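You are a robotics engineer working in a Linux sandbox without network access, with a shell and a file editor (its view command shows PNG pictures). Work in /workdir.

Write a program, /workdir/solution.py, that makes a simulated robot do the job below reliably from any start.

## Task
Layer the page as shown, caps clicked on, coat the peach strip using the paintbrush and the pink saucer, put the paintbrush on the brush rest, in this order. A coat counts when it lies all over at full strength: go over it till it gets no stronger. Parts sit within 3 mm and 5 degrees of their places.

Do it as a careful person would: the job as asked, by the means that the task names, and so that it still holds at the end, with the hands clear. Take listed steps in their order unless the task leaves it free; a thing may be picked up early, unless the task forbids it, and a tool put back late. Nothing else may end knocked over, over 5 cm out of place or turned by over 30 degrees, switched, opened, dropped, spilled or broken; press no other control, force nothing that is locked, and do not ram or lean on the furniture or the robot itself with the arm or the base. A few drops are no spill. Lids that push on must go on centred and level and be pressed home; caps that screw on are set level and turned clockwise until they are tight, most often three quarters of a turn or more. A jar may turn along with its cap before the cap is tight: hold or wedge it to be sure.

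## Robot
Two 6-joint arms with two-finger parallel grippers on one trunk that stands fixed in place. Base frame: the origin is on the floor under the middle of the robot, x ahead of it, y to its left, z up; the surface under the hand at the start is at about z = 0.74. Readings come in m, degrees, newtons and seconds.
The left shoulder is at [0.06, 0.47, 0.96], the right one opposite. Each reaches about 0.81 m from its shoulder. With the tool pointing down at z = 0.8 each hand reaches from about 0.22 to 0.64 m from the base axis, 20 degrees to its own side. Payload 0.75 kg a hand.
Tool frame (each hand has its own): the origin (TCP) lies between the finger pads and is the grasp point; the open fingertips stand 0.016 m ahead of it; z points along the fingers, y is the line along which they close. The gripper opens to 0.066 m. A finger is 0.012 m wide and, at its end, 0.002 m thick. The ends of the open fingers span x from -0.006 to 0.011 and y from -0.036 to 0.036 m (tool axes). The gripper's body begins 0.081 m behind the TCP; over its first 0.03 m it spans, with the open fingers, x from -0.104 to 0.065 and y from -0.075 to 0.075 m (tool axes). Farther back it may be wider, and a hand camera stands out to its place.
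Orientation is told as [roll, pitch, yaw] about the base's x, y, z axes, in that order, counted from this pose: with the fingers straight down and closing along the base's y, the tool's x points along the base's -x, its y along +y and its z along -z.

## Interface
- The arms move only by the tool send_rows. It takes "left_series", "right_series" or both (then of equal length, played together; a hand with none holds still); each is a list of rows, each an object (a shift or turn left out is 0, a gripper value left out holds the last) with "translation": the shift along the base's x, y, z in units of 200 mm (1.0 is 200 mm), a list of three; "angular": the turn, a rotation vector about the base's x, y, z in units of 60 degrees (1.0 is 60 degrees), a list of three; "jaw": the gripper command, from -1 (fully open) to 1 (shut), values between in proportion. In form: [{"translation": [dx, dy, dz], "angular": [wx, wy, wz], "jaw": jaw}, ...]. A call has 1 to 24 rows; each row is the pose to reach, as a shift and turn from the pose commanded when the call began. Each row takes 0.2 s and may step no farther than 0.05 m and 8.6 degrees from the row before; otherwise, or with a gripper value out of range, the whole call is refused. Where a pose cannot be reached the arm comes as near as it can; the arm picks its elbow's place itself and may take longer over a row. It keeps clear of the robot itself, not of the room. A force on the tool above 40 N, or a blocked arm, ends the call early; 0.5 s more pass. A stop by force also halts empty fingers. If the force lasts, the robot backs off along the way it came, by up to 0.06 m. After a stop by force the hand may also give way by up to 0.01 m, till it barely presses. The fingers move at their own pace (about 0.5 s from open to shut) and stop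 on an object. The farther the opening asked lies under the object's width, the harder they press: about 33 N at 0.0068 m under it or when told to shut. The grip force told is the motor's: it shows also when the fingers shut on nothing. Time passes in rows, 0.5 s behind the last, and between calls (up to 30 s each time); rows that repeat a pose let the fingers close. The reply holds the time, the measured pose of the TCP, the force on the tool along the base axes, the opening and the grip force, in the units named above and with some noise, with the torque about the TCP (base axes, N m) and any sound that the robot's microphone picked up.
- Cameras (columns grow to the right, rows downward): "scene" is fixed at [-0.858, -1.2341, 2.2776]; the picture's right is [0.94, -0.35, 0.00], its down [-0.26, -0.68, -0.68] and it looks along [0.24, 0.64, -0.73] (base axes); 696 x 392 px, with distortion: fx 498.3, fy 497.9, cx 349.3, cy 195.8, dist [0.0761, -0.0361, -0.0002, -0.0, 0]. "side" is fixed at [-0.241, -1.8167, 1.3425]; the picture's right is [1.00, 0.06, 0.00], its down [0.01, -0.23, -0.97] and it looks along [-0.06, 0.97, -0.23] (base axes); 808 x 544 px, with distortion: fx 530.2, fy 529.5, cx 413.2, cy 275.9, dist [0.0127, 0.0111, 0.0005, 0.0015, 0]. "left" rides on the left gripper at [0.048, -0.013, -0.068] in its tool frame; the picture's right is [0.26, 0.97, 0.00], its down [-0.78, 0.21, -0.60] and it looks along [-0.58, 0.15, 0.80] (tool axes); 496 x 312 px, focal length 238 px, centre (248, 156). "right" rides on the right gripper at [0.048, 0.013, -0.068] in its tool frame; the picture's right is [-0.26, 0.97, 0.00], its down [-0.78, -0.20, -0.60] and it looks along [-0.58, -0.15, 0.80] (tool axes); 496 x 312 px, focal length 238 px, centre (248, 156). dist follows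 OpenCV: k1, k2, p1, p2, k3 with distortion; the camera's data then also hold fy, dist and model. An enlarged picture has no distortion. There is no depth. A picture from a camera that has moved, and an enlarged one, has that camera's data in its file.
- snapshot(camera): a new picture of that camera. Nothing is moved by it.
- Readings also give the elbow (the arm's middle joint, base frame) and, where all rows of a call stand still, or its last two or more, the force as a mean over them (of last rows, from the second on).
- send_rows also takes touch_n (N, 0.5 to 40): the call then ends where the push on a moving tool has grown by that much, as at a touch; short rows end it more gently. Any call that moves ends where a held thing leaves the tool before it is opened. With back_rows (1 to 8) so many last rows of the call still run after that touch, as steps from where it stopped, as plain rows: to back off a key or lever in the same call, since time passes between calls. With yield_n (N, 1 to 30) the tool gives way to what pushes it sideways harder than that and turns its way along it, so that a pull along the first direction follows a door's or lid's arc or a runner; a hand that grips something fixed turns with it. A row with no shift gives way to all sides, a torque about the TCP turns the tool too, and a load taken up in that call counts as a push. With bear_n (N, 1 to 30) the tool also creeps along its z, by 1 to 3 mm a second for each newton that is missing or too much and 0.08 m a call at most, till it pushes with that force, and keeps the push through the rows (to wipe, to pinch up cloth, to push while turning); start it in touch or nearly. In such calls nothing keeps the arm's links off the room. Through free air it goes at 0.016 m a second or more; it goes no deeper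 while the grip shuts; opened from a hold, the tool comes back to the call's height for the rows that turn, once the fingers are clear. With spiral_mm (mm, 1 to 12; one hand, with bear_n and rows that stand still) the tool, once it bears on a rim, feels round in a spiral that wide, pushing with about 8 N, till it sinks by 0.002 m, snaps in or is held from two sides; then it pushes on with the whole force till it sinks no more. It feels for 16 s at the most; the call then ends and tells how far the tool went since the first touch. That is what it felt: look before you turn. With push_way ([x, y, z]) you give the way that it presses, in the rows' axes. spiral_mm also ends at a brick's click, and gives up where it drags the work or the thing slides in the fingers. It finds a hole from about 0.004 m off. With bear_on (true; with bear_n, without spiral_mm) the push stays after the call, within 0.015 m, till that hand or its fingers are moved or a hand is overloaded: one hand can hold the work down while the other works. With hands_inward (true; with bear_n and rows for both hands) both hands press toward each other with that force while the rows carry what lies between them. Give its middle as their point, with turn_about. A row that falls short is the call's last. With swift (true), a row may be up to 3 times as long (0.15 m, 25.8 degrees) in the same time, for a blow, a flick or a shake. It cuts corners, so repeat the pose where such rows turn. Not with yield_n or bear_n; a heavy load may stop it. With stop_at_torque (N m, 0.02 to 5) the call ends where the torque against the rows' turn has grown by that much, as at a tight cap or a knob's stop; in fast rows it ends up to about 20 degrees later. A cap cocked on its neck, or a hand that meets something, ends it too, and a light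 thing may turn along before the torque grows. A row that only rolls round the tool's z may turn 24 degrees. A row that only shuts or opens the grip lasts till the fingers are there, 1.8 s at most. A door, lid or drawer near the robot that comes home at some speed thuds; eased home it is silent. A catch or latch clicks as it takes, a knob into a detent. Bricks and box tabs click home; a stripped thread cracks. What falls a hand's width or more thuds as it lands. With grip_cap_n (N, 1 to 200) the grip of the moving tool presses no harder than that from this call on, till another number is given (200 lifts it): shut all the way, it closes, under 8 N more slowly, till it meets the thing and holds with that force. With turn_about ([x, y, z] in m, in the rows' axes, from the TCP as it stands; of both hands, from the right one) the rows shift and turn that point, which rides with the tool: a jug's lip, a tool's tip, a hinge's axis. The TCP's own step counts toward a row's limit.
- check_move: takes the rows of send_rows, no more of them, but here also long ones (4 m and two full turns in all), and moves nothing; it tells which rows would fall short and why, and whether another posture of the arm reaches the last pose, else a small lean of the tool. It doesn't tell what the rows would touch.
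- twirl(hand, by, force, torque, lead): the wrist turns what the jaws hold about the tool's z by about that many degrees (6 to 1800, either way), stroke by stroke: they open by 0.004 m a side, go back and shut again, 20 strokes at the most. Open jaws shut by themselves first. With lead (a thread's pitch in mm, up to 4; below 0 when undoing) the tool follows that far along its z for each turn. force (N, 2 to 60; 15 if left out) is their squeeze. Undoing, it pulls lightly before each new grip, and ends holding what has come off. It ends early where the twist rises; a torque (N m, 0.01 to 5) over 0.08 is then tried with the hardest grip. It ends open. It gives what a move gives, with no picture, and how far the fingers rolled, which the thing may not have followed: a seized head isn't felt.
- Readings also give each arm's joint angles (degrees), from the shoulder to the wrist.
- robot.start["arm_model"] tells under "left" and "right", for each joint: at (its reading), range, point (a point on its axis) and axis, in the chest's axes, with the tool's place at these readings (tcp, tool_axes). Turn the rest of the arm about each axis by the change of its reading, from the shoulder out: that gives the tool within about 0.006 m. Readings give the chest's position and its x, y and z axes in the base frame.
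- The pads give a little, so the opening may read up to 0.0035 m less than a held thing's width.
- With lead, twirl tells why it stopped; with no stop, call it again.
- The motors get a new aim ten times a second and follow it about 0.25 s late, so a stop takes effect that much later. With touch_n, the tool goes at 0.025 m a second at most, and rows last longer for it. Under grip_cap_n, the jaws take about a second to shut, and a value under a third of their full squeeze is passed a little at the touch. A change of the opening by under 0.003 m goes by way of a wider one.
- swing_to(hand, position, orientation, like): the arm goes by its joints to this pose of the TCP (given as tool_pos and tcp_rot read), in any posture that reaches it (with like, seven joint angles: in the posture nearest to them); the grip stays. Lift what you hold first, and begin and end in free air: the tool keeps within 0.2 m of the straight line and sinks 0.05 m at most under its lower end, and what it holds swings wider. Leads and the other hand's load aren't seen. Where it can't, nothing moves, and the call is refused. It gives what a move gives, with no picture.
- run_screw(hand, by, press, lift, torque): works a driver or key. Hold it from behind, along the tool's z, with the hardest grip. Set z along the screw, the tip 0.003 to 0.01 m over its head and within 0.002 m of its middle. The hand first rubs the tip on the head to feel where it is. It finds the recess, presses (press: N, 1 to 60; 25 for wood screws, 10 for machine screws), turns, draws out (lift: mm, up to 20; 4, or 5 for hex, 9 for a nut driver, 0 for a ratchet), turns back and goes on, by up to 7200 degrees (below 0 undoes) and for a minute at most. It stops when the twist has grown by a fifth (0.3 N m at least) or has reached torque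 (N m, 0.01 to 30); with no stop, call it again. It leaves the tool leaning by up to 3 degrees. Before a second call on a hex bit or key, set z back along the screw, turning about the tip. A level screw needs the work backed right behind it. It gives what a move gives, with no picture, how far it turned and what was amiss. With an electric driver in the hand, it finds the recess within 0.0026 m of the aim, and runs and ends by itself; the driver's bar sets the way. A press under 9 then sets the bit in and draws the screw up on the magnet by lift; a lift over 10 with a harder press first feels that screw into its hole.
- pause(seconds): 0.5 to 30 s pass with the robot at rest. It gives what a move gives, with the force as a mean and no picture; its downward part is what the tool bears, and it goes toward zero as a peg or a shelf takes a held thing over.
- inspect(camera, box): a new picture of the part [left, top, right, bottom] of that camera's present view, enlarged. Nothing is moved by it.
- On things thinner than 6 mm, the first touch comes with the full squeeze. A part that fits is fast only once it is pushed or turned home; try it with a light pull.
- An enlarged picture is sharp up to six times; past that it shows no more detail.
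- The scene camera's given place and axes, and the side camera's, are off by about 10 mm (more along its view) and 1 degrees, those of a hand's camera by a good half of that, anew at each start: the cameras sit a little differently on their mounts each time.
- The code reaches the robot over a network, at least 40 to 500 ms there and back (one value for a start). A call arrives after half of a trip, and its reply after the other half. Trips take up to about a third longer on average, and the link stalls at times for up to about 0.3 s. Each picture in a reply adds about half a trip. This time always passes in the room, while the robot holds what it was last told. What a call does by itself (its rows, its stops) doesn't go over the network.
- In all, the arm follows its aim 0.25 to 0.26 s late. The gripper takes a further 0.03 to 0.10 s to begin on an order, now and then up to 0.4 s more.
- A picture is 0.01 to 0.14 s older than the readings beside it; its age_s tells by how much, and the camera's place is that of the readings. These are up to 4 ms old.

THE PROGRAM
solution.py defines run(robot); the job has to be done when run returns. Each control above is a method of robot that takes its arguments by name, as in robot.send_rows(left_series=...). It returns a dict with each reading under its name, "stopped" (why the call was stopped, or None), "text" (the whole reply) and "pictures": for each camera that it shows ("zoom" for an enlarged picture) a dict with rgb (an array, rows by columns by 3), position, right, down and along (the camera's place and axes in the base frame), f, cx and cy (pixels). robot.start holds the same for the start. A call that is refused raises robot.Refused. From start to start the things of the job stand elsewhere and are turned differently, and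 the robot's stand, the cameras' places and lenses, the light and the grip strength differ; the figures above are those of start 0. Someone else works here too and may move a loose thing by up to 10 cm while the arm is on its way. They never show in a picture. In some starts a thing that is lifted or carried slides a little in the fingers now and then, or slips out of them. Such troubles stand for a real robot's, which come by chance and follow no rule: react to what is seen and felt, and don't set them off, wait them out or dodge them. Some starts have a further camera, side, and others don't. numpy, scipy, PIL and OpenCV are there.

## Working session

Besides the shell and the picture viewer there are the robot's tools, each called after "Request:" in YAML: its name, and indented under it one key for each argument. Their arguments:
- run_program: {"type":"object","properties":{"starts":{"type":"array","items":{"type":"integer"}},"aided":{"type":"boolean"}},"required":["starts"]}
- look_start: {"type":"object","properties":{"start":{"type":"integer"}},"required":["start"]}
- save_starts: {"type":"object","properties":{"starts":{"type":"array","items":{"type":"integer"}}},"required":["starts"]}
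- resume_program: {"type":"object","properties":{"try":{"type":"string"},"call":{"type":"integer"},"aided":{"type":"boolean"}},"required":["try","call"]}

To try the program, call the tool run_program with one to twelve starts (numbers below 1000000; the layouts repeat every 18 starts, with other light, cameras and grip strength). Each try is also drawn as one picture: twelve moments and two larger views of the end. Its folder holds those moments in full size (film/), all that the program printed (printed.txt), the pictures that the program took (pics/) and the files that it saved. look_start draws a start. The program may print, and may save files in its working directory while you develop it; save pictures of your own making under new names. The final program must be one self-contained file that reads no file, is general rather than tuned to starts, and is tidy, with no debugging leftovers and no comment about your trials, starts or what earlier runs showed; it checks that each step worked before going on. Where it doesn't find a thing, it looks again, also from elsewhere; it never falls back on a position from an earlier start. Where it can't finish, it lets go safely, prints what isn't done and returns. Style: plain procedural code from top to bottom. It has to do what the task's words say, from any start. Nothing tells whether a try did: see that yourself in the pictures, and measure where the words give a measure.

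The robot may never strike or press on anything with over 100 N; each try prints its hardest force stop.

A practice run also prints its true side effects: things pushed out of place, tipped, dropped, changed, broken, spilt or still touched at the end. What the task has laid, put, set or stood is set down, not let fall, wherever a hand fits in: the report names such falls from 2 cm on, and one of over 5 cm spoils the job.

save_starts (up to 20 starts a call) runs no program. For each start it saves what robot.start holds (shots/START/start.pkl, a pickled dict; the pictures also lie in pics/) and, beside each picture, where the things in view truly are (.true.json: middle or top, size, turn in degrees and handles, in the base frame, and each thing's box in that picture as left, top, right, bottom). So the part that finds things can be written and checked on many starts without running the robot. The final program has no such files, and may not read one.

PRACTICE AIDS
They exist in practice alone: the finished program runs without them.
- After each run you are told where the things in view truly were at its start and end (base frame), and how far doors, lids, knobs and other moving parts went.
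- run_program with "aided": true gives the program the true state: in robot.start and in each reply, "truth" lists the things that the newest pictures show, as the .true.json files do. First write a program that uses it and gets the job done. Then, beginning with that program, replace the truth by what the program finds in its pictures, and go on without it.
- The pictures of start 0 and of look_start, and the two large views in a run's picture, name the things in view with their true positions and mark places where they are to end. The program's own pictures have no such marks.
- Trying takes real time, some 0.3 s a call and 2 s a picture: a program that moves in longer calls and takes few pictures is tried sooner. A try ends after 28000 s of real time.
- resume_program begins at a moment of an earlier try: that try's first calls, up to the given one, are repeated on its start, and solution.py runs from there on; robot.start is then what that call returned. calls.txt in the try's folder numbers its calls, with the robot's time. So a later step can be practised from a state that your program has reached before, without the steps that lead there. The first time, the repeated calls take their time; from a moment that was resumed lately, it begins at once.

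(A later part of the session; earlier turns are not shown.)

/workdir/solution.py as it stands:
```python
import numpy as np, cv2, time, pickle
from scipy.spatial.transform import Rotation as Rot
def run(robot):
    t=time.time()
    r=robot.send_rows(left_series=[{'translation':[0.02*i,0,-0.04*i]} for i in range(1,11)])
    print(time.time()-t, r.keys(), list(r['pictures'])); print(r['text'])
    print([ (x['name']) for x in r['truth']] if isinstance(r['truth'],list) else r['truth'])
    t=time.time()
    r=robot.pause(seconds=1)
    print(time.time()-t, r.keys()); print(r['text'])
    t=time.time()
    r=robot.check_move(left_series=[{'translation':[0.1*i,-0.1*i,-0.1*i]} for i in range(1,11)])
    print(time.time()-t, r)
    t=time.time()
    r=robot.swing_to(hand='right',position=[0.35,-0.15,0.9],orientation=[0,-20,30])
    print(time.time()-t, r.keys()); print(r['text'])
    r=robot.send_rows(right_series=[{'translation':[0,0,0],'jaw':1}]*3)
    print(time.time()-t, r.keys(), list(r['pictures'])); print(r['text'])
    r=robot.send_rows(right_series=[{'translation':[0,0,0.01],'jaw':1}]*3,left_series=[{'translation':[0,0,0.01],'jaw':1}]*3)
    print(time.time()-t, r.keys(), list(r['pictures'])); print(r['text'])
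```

```bash
cd /workdir; d=$(ls -d runs/* | tail -1); cat $d/printed.txt; cat $d/calls.txt; ls $d/pics
```

```text
1.6026270389556885 dict_keys(['stopped', 'text', 'clock', 'left_tool_pos', 'left_tcp_rot', 'left_ft_force', 'left_wrist_torque', 'left_gripper_width', 'left_finger_force', 'left_joint angles', 'left_elbow', 'right_tool_pos', 'right_tcp_rot', 'right_ft_force', 'right_wrist_torque', 'right_gripper_width', 'right_finger_force', 'right_joint angles', 'right_elbow', "left joints allow a turn about the tool's z of", 'chest position', 'chest axes', 'truth', 'pictures']) []
clock: 2.7
left_tool_pos: [0.304, 0.1142, 0.9935]
left_tcp_rot: [0.3, 0.1, -0.1]
left_ft_force: [-0.5, 0.2, 1.0]
left_wrist_torque: [0.05, 0.11, 0.02]
left_gripper_width: 0.066
left_finger_force: 0.0
left_joint angles: [55.6, 15.1, 0.0, 82.8, -0.1, 82.5, 55.4]
left_elbow: [0.137, 0.358, 1.2341]
right_tool_pos: [0.2714, -0.0973, 1.0699]
right_tcp_rot: [-0.9, 0.4, 0.2]
right_ft_force: [-0.9, -1.1, -1.2]
right_wrist_torque: [0.07, -0.05, -0.03]
right_gripper_width: 0.066
right_finger_force: 0.0
right_joint angles: [60.4, 14.8, 0.0, 68.5, 0.0, 97.7, 60.2]
right_elbow: [0.1261, -0.3531, 1.235]
left joints allow a turn about the tool's z of: [230.0, -120.0]
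chest position: [-0.0, 0.0002, 0.9599]
chest axes: [[1.0, 0.0, 0.0], [0.0, 1.0, 0.0], [0.0, 0.0, 1.0]]
['blue strip', 'blue strip', 'black strip', 'black strip', 'peach strip', 'post cap', 'post cap', 'post cap', 'post cap', 'post cap', 'paintbrush', 'pink saucer', 'brush rest', 'journal with brass posts', 'brown work board', 'paintbrush bristles']
0.899346113204956 dict_keys(['stopped', 'text', 'clock', 'left_tool_pos', 'left_tcp_rot', 'left_ft_force', 'left_mean force', 'left_wrist_torque', 'left_gripper_width', 'left_finger_force', 'left_joint angles', 'left_elbow', 'right_tool_pos', 'right_tcp_rot', 'right_ft_force', 'right_mean force', 'right_wrist_torque', 'right_gripper_width', 'right_finger_force', 'right_joint angles', 'right_elbow', 'chest position', 'chest axes', 'truth', 'pictures'])
clock: 4.4
left_tool_pos: [0.304, 0.1144, 0.993]
left_tcp_rot: [0.4, 0.1, -0.1]
left_ft_force: [-0.5, -0.5, 1.9]
left_mean force: [0.32, -0.27, 1.18]
left_wrist_torque: [0.04, 0.05, 0.01]
left_gripper_width: 0.066
left_finger_force: 0.1
left_joint angles: [55.5, 15.1, 0.0, 82.8, -0.1, 82.5, 55.4]
left_elbow: [0.137, 0.358, 1.2341]
right_tool_pos: [0.2714, -0.0973, 1.0701]
right_tcp_rot: [-0.9, 0.5, 0.2]
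right_ft_force: [-0.6, -1.4, 0.3]
right_mean force: [-0.78, -1.27, -0.92]
right_wrist_torque: [0.05, -0.04, -0.03]
right_gripper_width: 0.066
right_finger_force: 0.1
right_joint angles: [60.4, 14.8, 0.0, 68.5, 0.0, 97.8, 60.2]
right_elbow: [0.1261, -0.3531, 1.235]
chest position: [-0.0, 0.0002, 0.9599]
chest axes: [[1.0, 0.0, 0.0], [0.0, 1.0, 0.0], [0.0, 0.0, 1.0]]
0.27454090118408203 {'stopped': None, 'text': 'left hand would fall short: row 6, 7, 8, 9, 10 (row 6: joint 2 at its end (1 is at the shoulder); short by 0.01 m and 0.0 degrees; no clear posture reaches the last pose from here)', 'left hand would fall short': 'row 6, 7, 8, 9, 10 (row 6: joint 2 at its end (1 is at the shoulder); short by 0.01 m and 0.0 degrees; no clear posture reaches the last pose from here)', 'truth': [{'name': 'blue strip', 'centre': [0.44, 0.275, 0.763], 'size': [0.056, 0.2, 0.004], 'yaw': -90.0, 'tilt': 0, 'foot_top_z': [0.761, 0.765]}, {'name': 'blue strip', 'centre': [0.44, -0.1, 0.763], 'size': [0.056, 0.2, 0.004], 'yaw': -90.0, 'tilt': 0, 'foot_top_z': [0.761, 0.765]}, {'name': 'black strip', 'centre': [0.44, 0.355, 0.763], 'size': [0.036, 0.2, 0.004], 'yaw': -90.0, 'tilt': 0, 'foot_top_z': [0.761, 0.765]}, {'name': 'black strip', 'centre': [0.44, 0.425, 0.763], 'size': [0.036, 0.2, 0.004], 'yaw': -90.0, 'tilt': 0, 'foot_top_z': [0.761, 0.765]}, {'name': 'peach strip', 'centre': [0.44, 0.188, 0.763], 'size': [0.058, 0.2, 0.004], 'yaw': -90.0, 'tilt': 0, 'foot_top_z': [0.761, 0.765]}, {'name': 'post cap', 'centre': [0.461, -0.264, 0.755], 'size': [0.014, 0.014, 0.012], 'yaw': 53.0, 'tilt': 0, 'foot_top_z': [0.749, 0.761]}, {'name': 'post cap', 'centre': [0.576, -0.062, 0.755], 'size': [0.014, 0.014, 0.012], 'yaw': -141.0, 'tilt': 0, 'foot_top_z': [0.749, 0.761]}, {'name': 'post cap',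 'centre': [0.283, 0.088, 0.747], 'size': [0.014, 0.014, 0.012], 'yaw': 86.0, 'tilt': 89, 'foot_top_z': [0.739, 0.755]}, {'name': 'post cap', 'centre': [0.49, -0.226, 0.755], 'size': [0.014, 0.014, 0.012], 'yaw': -106.0, 'tilt': 0, 'foot_top_z': [0.749, 0.761]}, {'name': 'post cap', 'centre': [0.407, -0.405, 0.746], 'size': [0.014, 0.014, 0.012], 'yaw': 103.0, 'tilt': 0, 'foot_top_z': [0.74, 0.752]}, {'name': 'paintbrush', 'centre': [0.514, -0.193, 0.769], 'size': [0.192, 0.021, 0.013], 'yaw': 171.0, 'tilt': 3, 'foot_top_z': [0.757, 0.78]}, {'name': 'pink saucer', 'centre': [0.496, -0.38, 0.753], 'size': [0.08, 0.08, 0.013], 'yaw': 12.0, 'tilt': 14, 'foot_top_z': [0.736, 0.771]}, {'name': 'brush rest', 'top': [0.415, -0.185, 0.765], 'size': [0.04, 0.2], 'yaw': 90.0}, {'name': 'journal with brass posts', 'centre': [0.44, 0.05, 0.765], 'size': [0.146, 0.21, 0.032], 'yaw': -90.0, 'tilt': 0, 'foot_top_z': [0.749, 0.781]}, {'name': 'brown work board', 'centre': [0.44, 0.05, 0.755], 'size': [0.84, 0.3, 0.03], 'yaw': -90.0, 'tilt': 0, 'foot_top_z': [0.74, 0.77]}, {'name': 'paintbrush bristles', 'centre': [0.41, -0.177, 0.773], 'moves': 'turns', 'axis': [-0.15, -0.99, 0.01], 'pivot': [0.419, -0.178, 0.773], 'now': 0.1, 'shut_open': [-45.0, 45.0]}], 'pictures': {}}
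1.1980586051940918 dict_keys(['stopped', 'text', 'clock', 'left_tool_pos', 'left_tcp_rot', 'left_ft_force', 'left_wrist_torque', 'left_gripper_width', 'left_finger_force', 'left_joint angles', 'left_elbow', 'right_tool_pos', 'right_tcp_rot', 'right_ft_force', 'right_wrist_torque', 'right_gripper_width', 'right_finger_force', 'right_joint angles', 'right_elbow', 'chest position', 'chest axes', 'truth', 'pictures'])
clock: 6.7
left_tool_pos: [0.3042, 0.1145, 0.9926]
left_tcp_rot: [0.4, 0.1, -0.1]
left_ft_force: [0.8, 0.3, 1.2]
left_wrist_torque: [0.07, 0.07, 0.0]
left_gripper_width: 0.066
left_finger_force: 0.1
left_joint angles: [55.5, 15.1, 0.0, 82.9, -0.1, 82.5, 55.4]
left_elbow: [0.137, 0.358, 1.2341]
right_tool_pos: [0.348, -0.1512, 0.8886]
right_tcp_rot: [-0.5, -18.3, 30.2]
right_ft_force: [1.4, 2.9, -0.8]
right_wrist_torque: [-0.07, 0.02, 0.02]
right_gripper_width: 0.066
right_finger_force: 0.0
right_joint angles: [51.1, 11.8, 0.0, 111.3, -10.6, 40.4, 28.0]
right_elbow: [0.1351, -0.377, 1.2419]
chest position: [-0.0, 0.0002, 0.9599]
chest axes: [[1.0, 0.0, 0.0], [0.0, 1.0, 0.0], [0.0, 0.0, 1.0]]
2.8213188648223877 dict_keys(['stopped', 'text', 'clock', 'left_tool_pos', 'left_tcp_rot', 'left_ft_force', 'left_mean force', 'left_wrist_torque', 'left_gripper_width', 'left_finger_force', 'left_joint angles', 'left_elbow', 'right_tool_pos', 'right_tcp_rot', 'right_ft_force', 'right_mean force', 'right_wrist_torque', 'right_gripper_width', 'right_finger_force', 'right_joint angles', 'right_elbow', "right joints allow a turn about the tool's z of", 'chest position', 'chest axes', 'truth', 'pictures']) []
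clock: 8.5
left_tool_pos: [0.3042, 0.1146, 0.9923]
left_tcp_rot: [0.5, 0.2, -0.1]
left_ft_force: [0.3, -0.2, 1.0]
left_mean force: [-0.25, 0.01, 0.66]
left_wrist_torque: [0.08, 0.06, -0.01]
left_gripper_width: 0.066
left_finger_force: 0.1
left_joint angles: [55.5, 15.1, 0.0, 82.9, -0.1, 82.4, 55.4]
left_elbow: [0.137, 0.358, 1.2341]
right_tool_pos: [0.3477, -0.1515, 0.8887]
right_tcp_rot: [-0.5, -18.4, 30.3]
right_ft_force: [0.5, 2.0, -1.4]
right_mean force: [1.11, 1.82, -0.89]
right_wrist_torque: [0.03, -0.03, 0.01]
right_gripper_width: 0.0
right_finger_force: 25.6
right_joint angles: [51.1, 11.7, 0.0, 111.4, -10.6, 40.4, 27.9]
right_elbow: [0.1351, -0.377, 1.2419]
right joints allow a turn about the tool's z of: [140.0, -200.0]
chest position: [-0.0, 0.0002, 0.9599]
chest axes: [[1.0, 0.0, 0.0], [0.0, 1.0, 0.0], [0.0, 0.0, 1.0]]
3.576267719268799 dict_keys(['stopped', 'text', 'clock', 'left_tool_pos', 'left_tcp_rot', 'left_ft_force', 'left_mean force', 'left_wrist_torque', 'left_gripper_width', 'left_finger_force', 'left_joint angles', 'left_elbow', 'right_tool_pos', 'right_tcp_rot', 'right_ft_force', 'right_mean force', 'right_wrist_torque', 'right_gripper_width', 'right_finger_force', 'right_joint angles', 'right_elbow', "left joints allow a turn about the tool's z of", "right joints allow a turn about the tool's z of", 'chest position', 'chest axes', 'truth', 'pictures']) []
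clock: 9.9
left_tool_pos: [0.3048, 0.1157, 0.9919]
left_tcp_rot: [0.7, 0.3, -0.1]
left_ft_force: [-1.3, 2.7, -1.6]
left_mean force: [-1.98, 2.63, -1.27]
left_wrist_torque: [-0.05, -0.04, -0.01]
left_gripper_width: 0.0
left_finger_force: 26.0
left_joint angles: [55.4, 15.2, 0.0, 82.9, -0.1, 82.6, 55.2]
left_elbow: [0.137, 0.358, 1.2341]
right_tool_pos: [0.3472, -0.1522, 0.8889]
right_tcp_rot: [-0.5, -18.2, 30.4]
right_ft_force: [0.4, 2.0, -1.8]
right_mean force: [0.93, 1.64, -1.57]
right_wrist_torque: [0.04, -0.06, 0.03]
right_gripper_width: 0.0
right_finger_force: 26.0
right_joint angles: [51.1, 11.6, 0.0, 111.4, -10.5, 40.6, 27.8]
right_elbow: [0.1341, -0.3779, 1.2421]
left joints allow a turn about the tool's z of: [230.0, -120.0]
right joints allow a turn about the tool's z of: [140.0, -200.0]
chest position: [-0.0, 0.0002, 0.9599]
chest axes: [[1.0, 0.0, 0.0], [0.0, 1.0, 0.0], [0.0, 0.0, 1.0]]
1 2.7 s send_rows
2 4.4 s pause
3 4.6 s check_move
4 6.7 s swing_to
5 8.5 s send_rows
6 9.9 s send_rows
000_left.json
000_left.png
000_right.json
000_right.png
000_scene.json
000_scene.png
000_side.json
000_side.png
```

```bash
mkdir -p /workdir/dev && cd /workdir/dev && cat > base0.py <<'E'
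import numpy as np, cv2, pickle, os, time
from types import SimpleNamespace as NS
from scipy.spatial.transform import Rotation as Rot
D=np.radians
def rx(a): c,s=np.cos(a),np.sin(a); return np.array([[1,0,0],[0,c,-s],[0,s,c]])
def ry(a): c,s=np.cos(a),np.sin(a); return np.array([[c,0,s],[0,1,0],[-s,0,c]])
def rz(a): c,s=np.cos(a),np.sin(a); return np.array([[c,-s,0],[s,c,0],[0,0,1]])
DOWN=np.diag([-1.,1,-1]); M=np.array([[0,0,1],[0,1,0],[-1,0,0.]])
def pose(R,p):
    T=np.eye(4);T[:3,:3]=R;T[:3,3]=p;return T
SIGN={'left':-1,'right':1}
LIM=D(np.array([[-175,175],[-104,70],[2,178],[-175,175],[-105,126],[-175,175.]]))
def shoulder(h): return np.array([0.06,-0.47*SIGN[h],0.96])
L1,L2,L3=np.hypot(.3,.06),.3,.1998; A1=np.arctan2(.06,.3)
def fk(h,q):
    s=SIGN[h]; A=rz(s*q[0]); F=A@ry(q[1]+q[2]-np.pi/2)
    R=F@rx(s*q[3])@ry(q[4])@rx(s*q[5])@M
    return pose(R,shoulder(h)+A@ry(q[1])@[.06,0,.3]+F[:,0]*L2+R[:,2]*L3)
def ik(h,T):
    s=SIGN[h]; w=T[:3,3]-L3*T[:3,2]-shoulder(h); d=np.linalg.norm(w)
    if d>L1+L2-1e-4: return None
    az=np.arctan2(w[1],w[0]); bend=np.arccos((d*d-L1*L1-L2*L2)/(2*L1*L2))
    q1=np.arctan2(np.hypot(w[0],w[1]),w[2])-np.arctan2(L2*np.sin(bend),L1+L2*np.cos(bend))-A1; q2=bend+A1
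    W=(rz(az)@ry(q1+q2-np.pi/2)).T@T[:3,:3]@M.T
    return np.array([s*az,q1,q2,s*np.arctan2(W[1,0],-W[2,0]),np.arccos(np.clip(W[0,0],-1,1)),s*np.arctan2(W[0,1],W[0,2])])
def read(r,h): return pose(Rot.from_euler('xyz',r[h+'_tcp_rot'],degrees=True).as_matrix()@DOWN,r[h+'_tool_pos'])
def joints(r,h): return D(np.delete(r[h+'_joint angles'],2))
def tool(p,yaw=0,pitch=0,roll=0): return pose(rz(D(yaw))@ry(D(-pitch))@rx(D(roll))@DOWN,p)
G=NS(log=[])
def init(robot):
    G.robot=robot; G.r=robot.start; G.cmd={h:read(G.r,h) for h in SIGN}; G.log=[]
    for h in SIGN: swing(h,G.cmd[h])
def note(kind,r,**k):
    if 'clock' in r: G.r=r
    G.log.append(dict(kind=kind,r={a:b for a,b in r.items()},state={a:b for a,b in G.r.items() if a not in('pictures','truth','text')},cmd={h:G.cmd[h].copy() for h in SIGN},**k))
def save(name='log.pkl'): pickle.dump(G.log,open(name,'wb'))
def swing(h,T):
    q=np.degrees(ik(h,T))
    r=G.robot.swing_to(hand=h,position=T[:3,3].tolist(),orientation=Rot.from_matrix(T[:3,:3]@DOWN).as_euler('xyz',degrees=True).tolist(),like=np.insert(q,2,0).tolist())
    G.cmd[h]=T.copy(); note('swing',r,hand=h); return r
def rows(h,Ts,jaw=None,**k):
    C=G.cmd[h]; out=[]
    for T in Ts:
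        row={'translation':((T[:3,3]-C[:3,3])/.2).tolist(),'angular':(Rot.from_matrix(T[:3,:3]@C[:3,:3].T).as_rotvec()/D(60)).tolist()}
        if jaw is not None: row['jaw']=jaw
        out.append(row)
    r=G.robot.send_rows(**{h+'_series':out},**k); G.cmd[h]=Ts[-1].copy(); note('rows',r,hand=h); return r
def line(h,T,step=.03,turn=7,hold=0,**k):
    C=G.cmd[h]; v=Rot.from_matrix(T[:3,:3]@C[:3,:3].T).as_rotvec()
    n=int(max(1,np.ceil(np.linalg.norm(T[:3,3]-C[:3,3])/step),np.ceil(np.linalg.norm(v)/D(turn))))
    Ts=[pose(Rot.from_rotvec(v*i/n).as_matrix()@C[:3,:3],C[:3,3]+(T[:3,3]-C[:3,3])*i/n) for i in range(1,n+1)]+[T]*hold
    for i in range(0,len(Ts),20):
        r=rows(h,Ts[i:i+20],**k)
        if r['stopped']: break
    return r
def jaw(h,width): return rows(h,[G.cmd[h]],jaw=1-2*width/.066)
def snap(cam,box=None,tag=''):
    r=G.robot.snapshot(camera=cam) if box is None else G.robot.inspect(camera=cam,box=[int(b) for b in box])
    note('pic',r,cam=cam,tag=tag); return list(r['pictures'].values())[0]
def project(pic,P):
    v=np.asarray(P)-pic['position']; z=v@pic['along']
    return np.stack([pic['cx']+pic['f']*(v@pic['right'])/z,pic['cy']+pic['f']*(v@pic['down'])/z],-1)
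E
cat > e1.py <<'E'
def run(robot):
    init(robot)
    # the left gripper as seen by the right camera
    swing('left',tool([.42,.12,.92],yaw=0))
    swing('right',tool([.40,-.12,.93],yaw=90,pitch=35))
    snap('right',tag='gripper')
    swing('left',tool([.42,.12,.92],yaw=-90))
    snap('right',tag='gripper')
    jaw('left',0.014)
    snap('right',tag='gripper')
    swing('right',tool([.30,-.3,1.0]))
    swing('left',tool([.42,.05,.88],yaw=0,pitch=-10))
    for w in (.066,.04,.02,0):
        jaw('left',w); snap('left',tag='fingers')
    jaw('left',.066)
    swing('left',tool([.36,.05,.82],yaw=0,pitch=10))
    snap('left',tag='journal')
    snap('left',[150,0,350,125],tag='journal')
    swing('left',tool([.33,.19,.81],yaw=0,pitch=25))
    snap('left',tag='strip')
    swing('left',tool([.35,.25,1.0]))
    swing('right',tool([.44,-.22,.83],yaw=0,pitch=0))
    snap('right',tag='brush')
    swing('right',tool([.43,-.36,.82],yaw=0,pitch=0))
    snap('right',tag='saucer')
    save()
E
python3 -c "
from base0 import *
d=pickle.load(open('../shots/0/start.pkl','rb'))
for h in SIGN:
    q=D(np.delete(d['arm_model'][h]['at'],2)); print(fk(h,q)-read(d,h), np.degrees(ik(h,read(d,h))-q))
"; cat base0.py e1.py > ../solution.py
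```

```text
[[ 8.31945219e-06  9.98763307e-04 -5.86441606e-04  2.91995013e-04]
 [ 9.98055956e-04  9.45257662e-06 -9.95920656e-04 -4.00092925e-04]
 [ 5.95853065e-04 -1.00554903e-03 -9.19750294e-06 -6.00675052e-05]
 [ 0.00000000e+00  0.00000000e+00  0.00000000e+00  0.00000000e+00]] [ 0.03506419 -0.07840075  0.09751218 -0.05742351  0.01348149  0.08680038]
[[ 8.99979477e-06 -1.41913036e-03 -4.06579485e-04  2.46633533e-04]
 [-1.40808044e-03 -1.61144109e-05 -7.11621059e-04  3.25985043e-04]
 [ 4.29830623e-04 -6.99714880e-04  1.31089275e-05  8.74205060e-05]
 [ 0.00000000e+00  0.00000000e+00  0.00000000e+00  0.00000000e+00]] [ 7.20637189e-03 -1.27881334e-01  2.01793297e-01 -3.07843049e-05
 -1.20869916e-01  8.82881221e-02]
```

Request:
run_program:
  starts: [0]

```text
start 0: the program ran to its end; ended at 33 s after 30 calls; force stops 0; side effects: none; picture: runs/005_start0/film.png
truly, at the start (base frame, m): blue strip middle [0.44, 0.275, 0.763], turned -90.0 degrees; blue strip middle [0.44, -0.1, 0.763], turned -90.0 degrees; black strip middle [0.44, 0.355, 0.763], turned -90.0 degrees; black strip middle [0.44, 0.425, 0.763], turned -90.0 degrees; peach strip middle [0.44, 0.188, 0.763], turned -90.0 degrees; post cap middle [0.461, -0.264, 0.755], turned 53.0 degrees; post cap middle [0.576, -0.062, 0.755], turned -141.0 degrees; post cap middle [0.283, 0.088, 0.747], turned 86.0 degrees; post cap middle [0.49, -0.226, 0.755], turned -106.0 degrees; post cap middle [0.407, -0.405, 0.746], turned 103.0 degrees; paintbrush middle [0.514, -0.193, 0.769], turned 171.0 degrees; pink saucer middle [0.496, -0.38, 0.753], turned 12.0 degrees; brush rest top [0.415, -0.185, 0.765], turned 90.0 degrees; paintbrush bristles middle [0.41, -0.177, 0.773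], turned to 0.1 degrees (shut -45.0, open 45.0); journal with brass posts middle [0.44, 0.05, 0.765], turned -90.0 degrees; brown work board middle [0.44, 0.05, 0.755], turned -90.0 degrees
truly, at the end (base frame, m): blue strip middle [0.44, 0.275, 0.763], turned -90.0 degrees; blue strip middle [0.44, -0.1, 0.763], turned -90.0 degrees; black strip middle [0.44, 0.355, 0.763], turned -90.0 degrees; black strip middle [0.44, 0.425, 0.763], turned -90.0 degrees; peach strip middle [0.44, 0.188, 0.763], turned -90.0 degrees; post cap middle [0.461, -0.264, 0.755], turned 53.0 degrees; post cap middle [0.49, -0.226, 0.755], turned -106.0 degrees; post cap middle [0.407, -0.405, 0.746], turned 103.0 degrees; paintbrush middle [0.514, -0.193, 0.769], turned 171.0 degrees; pink saucer middle [0.496, -0.38, 0.753], turned 12.0 degrees; brush rest top [0.415, -0.185, 0.765], turned 90.0 degrees; paintbrush bristles middle [0.41, -0.177, 0.773], turned to 0.1 degrees (shut -45.0, open 45.0); journal with brass posts middle [0.44, 0.05, 0.765], turned -90.0 degrees; brown work board middle [0.44, 0.05, 0.755], turned -90.0 degrees; narrow walnut board middle [0.72, -0.27, 0.51], turned -90.0 degrees
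truly, parts that move: paintbrush bristles turns from -45 (shut) to 45 (open) degrees: 0.1 at the start, 0.1 to 0.1 on the way, 0.1 at the end
```

```bash
cd /workdir; cat > dev/mont.py <<'E'
import sys,glob,cv2,numpy as np
def montage(ims,cols,scale=1,labels=None):
    H=max(i.shape[0] for i in ims);W=max(i.shape[1] for i in ims)
    out=np.zeros((H*((len(ims)+cols-1)//cols),W*cols,3),np.uint8)
    for k,i in enumerate(ims):
        i=i.copy()
        if labels: cv2.putText(i,str(labels[k]),(3,14),0,.5,(0,255,0),1)
        out[k//cols*H:k//cols*H+i.shape[0],k%cols*W:k%cols*W+i.shape[1]]=i
    return cv2.resize(out,None,fx=scale,fy=scale,interpolation=cv2.INTER_CUBIC if scale>1 else cv2.INTER_AREA)
if __name__=='__main__':
    run=sys.argv[1]
    if run=='last': run=sorted(glob.glob('/workdir/runs/*'))[-1]
    else: run=sorted(glob.glob('/workdir/runs/%s*'%run))[-1]
    fs=[f for f in sorted(glob.glob(run+'/pics/*.png'),key=lambda f:int(f.split('/')[-1].split('_')[0])) if '/000_' not in f]
    sel=eval('fs[%s]'%sys.argv[2]) if ':' in sys.argv[2] else [f for f in fs if int(f.split('/')[-1].split('_')[0]) in eval('[%s]'%sys.argv[2])]
    cv2.imwrite('/workdir/view/a.png',montage([cv2.imread(f) for f in sel],int(sys.argv[3]),float(sys.argv[4]) if len(sys.argv)>4 else 1,[f.split('/')[-1][:-4] for f in sel]))
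    print(run,len(fs))
E
python3 dev/mont.py last : 3; ls runs/*/ | tail -8
```

```text
/workdir/runs/005_start0 12
runs/005_start0/:
calls.txt
film
film.png
log.pkl
pics
printed.txt
solution.py
```

View /workdir/view/a.png

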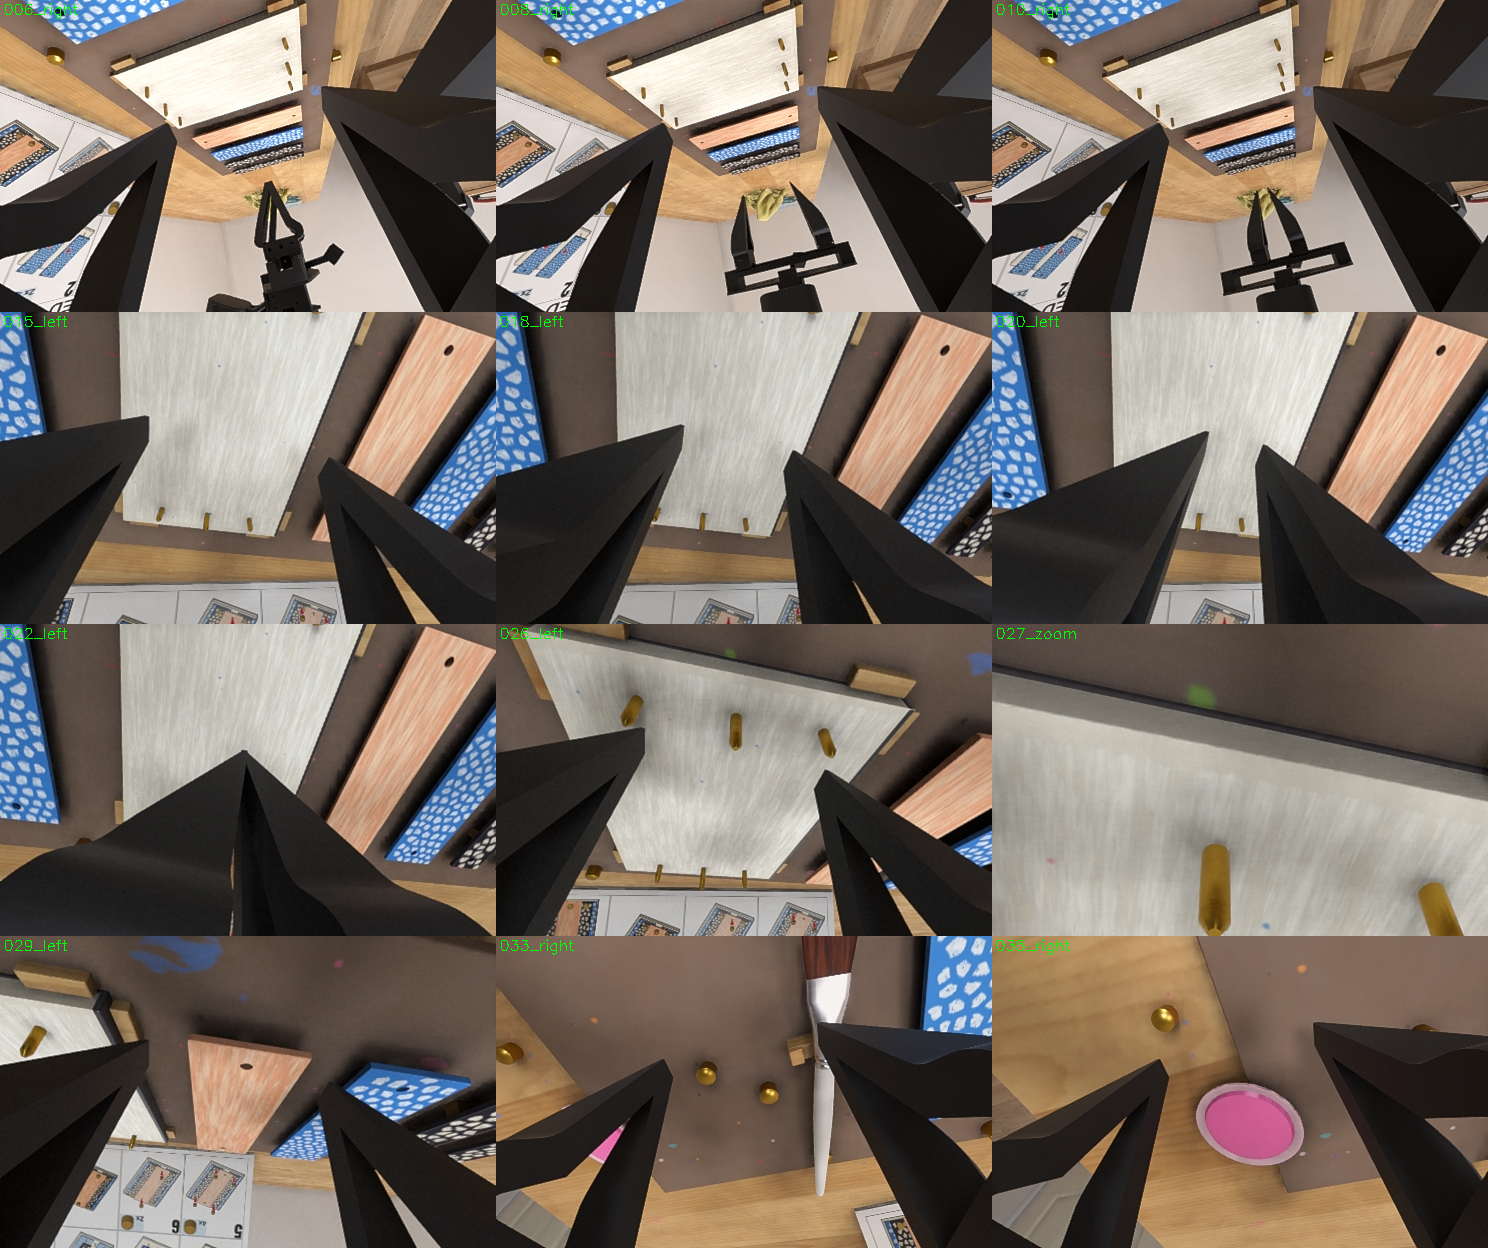

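```bash
cd /workdir/dev && cat >> base0.py <<'E'
def zoom(cam,P,w=124,tag='',off=(0,0)):
    s=1 if cam=='right' else -1
    T=read(G.r,cam); R=T[:3,:3]
    pic=dict(position=T[:3,3]+R@[.0476,.0126*s,-.068],along=R@[-.5768,-.1527*s,.8025],right=R@[-.256*s,.9667,0],f=238,cx=248,cy=156)
    pic['down']=np.cross(pic['along'],pic['right'])
    u,v=project(pic,P)+off; h=w*312/496
    u=np.clip(u,w/2,496-w/2); v=np.clip(v,h/2,312-h/2)
    return snap(cam,[u-w/2,v-h/2,u+w/2,v+h/2],tag)
E
cat > e2.py <<'E'
def run(robot):
    init(robot)
    swing('left',tool([.42,.10,.88],yaw=0))
    swing('right',tool([.42,-.08,.90],yaw=90,pitch=40))
    zoom('right',[.42,.10,.94],w=260,tag='gripper')
    zoom('right',[.42,.10,.89],w=110,tag='gripper')
    swing('left',tool([.42,.10,.88],yaw=-90))
    jaw('left',0.014)
    zoom('right',[.42,.10,.94],w=260,tag='gripper')
    zoom('right',[.42,.10,.89],w=110,tag='gripper')
    jaw('left',.066)
    swing('right',tool([.30,-.3,1.0]))
    # posts from the side
    swing('left',tool([.335,.05,.80],yaw=0,pitch=30))
    zoom('left',[.355,.05,.77],w=240,tag='post')
    zoom('left',[.355,.05,.77],w=100,tag='post')
    swing('left',tool([.335,.22,.83],yaw=0,pitch=30))
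    swing('left',tool([.315,.22,.775],yaw=0,pitch=38))
    snap('left',tag='under')
    swing('left',tool([.30,.16,.85],yaw=0,pitch=10))
    swing('left',tool([.283,.11,.785],yaw=-90,pitch=20))
    zoom('left',[.283,.088,.747],w=120,tag='cap')
    swing('left',tool([.30,.16,.87],yaw=-90,pitch=10))
    swing('left',tool([.28,.11,.87],yaw=10,pitch=0))
    swing('left',tool([.283,.088,.785],yaw=10,pitch=10))
    zoom('left',[.283,.088,.747],w=120,tag='cap')
    swing('left',tool([.35,.25,1.0]))
    swing('right',tool([.44,-.22,.87],yaw=90,pitch=20))
    swing('right',tool([.47,-.26,.80],yaw=90,pitch=30))
    snap('right',tag='brush')
    zoom('right',[.44,-.185,.765],w=150,tag='brush')
    zoom('right',[.49,-.226,.755],w=110,tag='cap')
    swing('right',tool([.44,-.22,.9],yaw=90,pitch=0))
    swing('right',tool([.47,-.16,.92],yaw=90,pitch=-25))
    snap('right',tag='brush')
    zoom('right',[.48,-.19,.765],w=300,tag='brush')
    swing('right',tool([.35,-.25,1.0]))
    rng=np.random.default_rng(0)
    for h in ('left','right'):
        n=0
        while n<16:
            T=tool([rng.uniform(.3,.5),rng.uniform(-.12,.25) if h=='left' else rng.uniform(-.25,.1),rng.uniform(.88,1.0)],yaw=rng.uniform(-100,100),pitch=rng.uniform(-30,15),roll=rng.uniform(-25,25))
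            q=ik(h,T)
            if q is None or (q<LIM[:,0]+.1).any() or (q>LIM[:,1]-.1).any() or q[2]<D(30) or q[4]<D(20): continue
            c=T[:3,3]+T[:3,:3]@[.048,0,-.068]; a=T[:3,:3]@[-.4,-.13*SIGN[h],.9]; hit=c+a*(.76-c[2])/a[2]
            if np.linalg.norm(hit[:2]-[.44,.05])>.07: continue
            swing(h,T); robot.pause(seconds=.5); note('pause',robot.pause(seconds=.5)); snap(h,tag='cal'); n+=1
        swing(h,tool([.3,-.33*SIGN[h],1.0]))
    save()
E
cat base0.py e2.py > ../solution.py
```

```text
(no output)
```

Request:
run_program:
  starts: [0]
  aided: true

```text
start 0: the program ran to its end; ended at 201 s after 166 calls; force stops 0; side effects: none; picture: runs/006_start0/film.png
truly, at the start (base frame, m): blue strip middle [0.44, 0.275, 0.763], turned -90.0 degrees; blue strip middle [0.44, -0.1, 0.763], turned -90.0 degrees; black strip middle [0.44, 0.355, 0.763], turned -90.0 degrees; black strip middle [0.44, 0.425, 0.763], turned -90.0 degrees; peach strip middle [0.44, 0.188, 0.763], turned -90.0 degrees; post cap middle [0.461, -0.264, 0.755], turned 53.0 degrees; post cap middle [0.576, -0.062, 0.755], turned -141.0 degrees; post cap middle [0.283, 0.088, 0.747], turned 86.0 degrees; post cap middle [0.49, -0.226, 0.755], turned -106.0 degrees; post cap middle [0.407, -0.405, 0.746], turned 103.0 degrees; paintbrush middle [0.514, -0.193, 0.769], turned 171.0 degrees; pink saucer middle [0.496, -0.38, 0.753], turned 12.0 degrees; brush rest top [0.415, -0.185, 0.765], turned 90.0 degrees; paintbrush bristles middle [0.41, -0.177, 0.773], turned to 0.1 degrees (shut -45.0, open 45.0); journal with brass posts middle [0.44, 0.05, 0.765], turned -90.0 degrees; brown work board middle [0.44, 0.05, 0.755], turned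 -90.0 degrees
truly, at the end (base frame, m): blue strip middle [0.44, 0.275, 0.763], turned -90.0 degrees; blue strip middle [0.44, -0.1, 0.763], turned -90.0 degrees; black strip middle [0.44, 0.355, 0.763], turned -90.0 degrees; black strip middle [0.44, 0.425, 0.763], turned -90.0 degrees; peach strip middle [0.44, 0.188, 0.763], turned -90.0 degrees; post cap middle [0.461, -0.264, 0.755], turned 53.0 degrees; post cap middle [0.576, -0.062, 0.755], turned -141.0 degrees; post cap middle [0.569, -0.196, 0.755], turned -89.0 degrees; post cap middle [0.49, -0.226, 0.755], turned -106.0 degrees; post cap middle [0.407, -0.405, 0.746], turned 103.0 degrees; paintbrush middle [0.514, -0.193, 0.769], turned 171.0 degrees; pink saucer middle [0.496, -0.38, 0.753], turned 12.0 degrees; brush rest top [0.415, -0.185, 0.765], turned 90.0 degrees; paintbrush bristles middle [0.41, -0.177, 0.773], turned to 0.1 degrees (shut -45.0, open 45.0); journal with brass posts middle [0.44, 0.05, 0.765], turned -90.0 degrees; brown work board middle [0.44, 0.05, 0.755], turned -90.0 degrees
truly, parts that move: paintbrush bristles turns from -45 (shut) to 45 (open) degrees: 0.1 at the start, 0.1 to 0.1 on the way, 0.1 at the end
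```

```bash
cd /workdir; python3 dev/mont.py last :15 3
```

```text
/workdir/runs/006_start0 46
```

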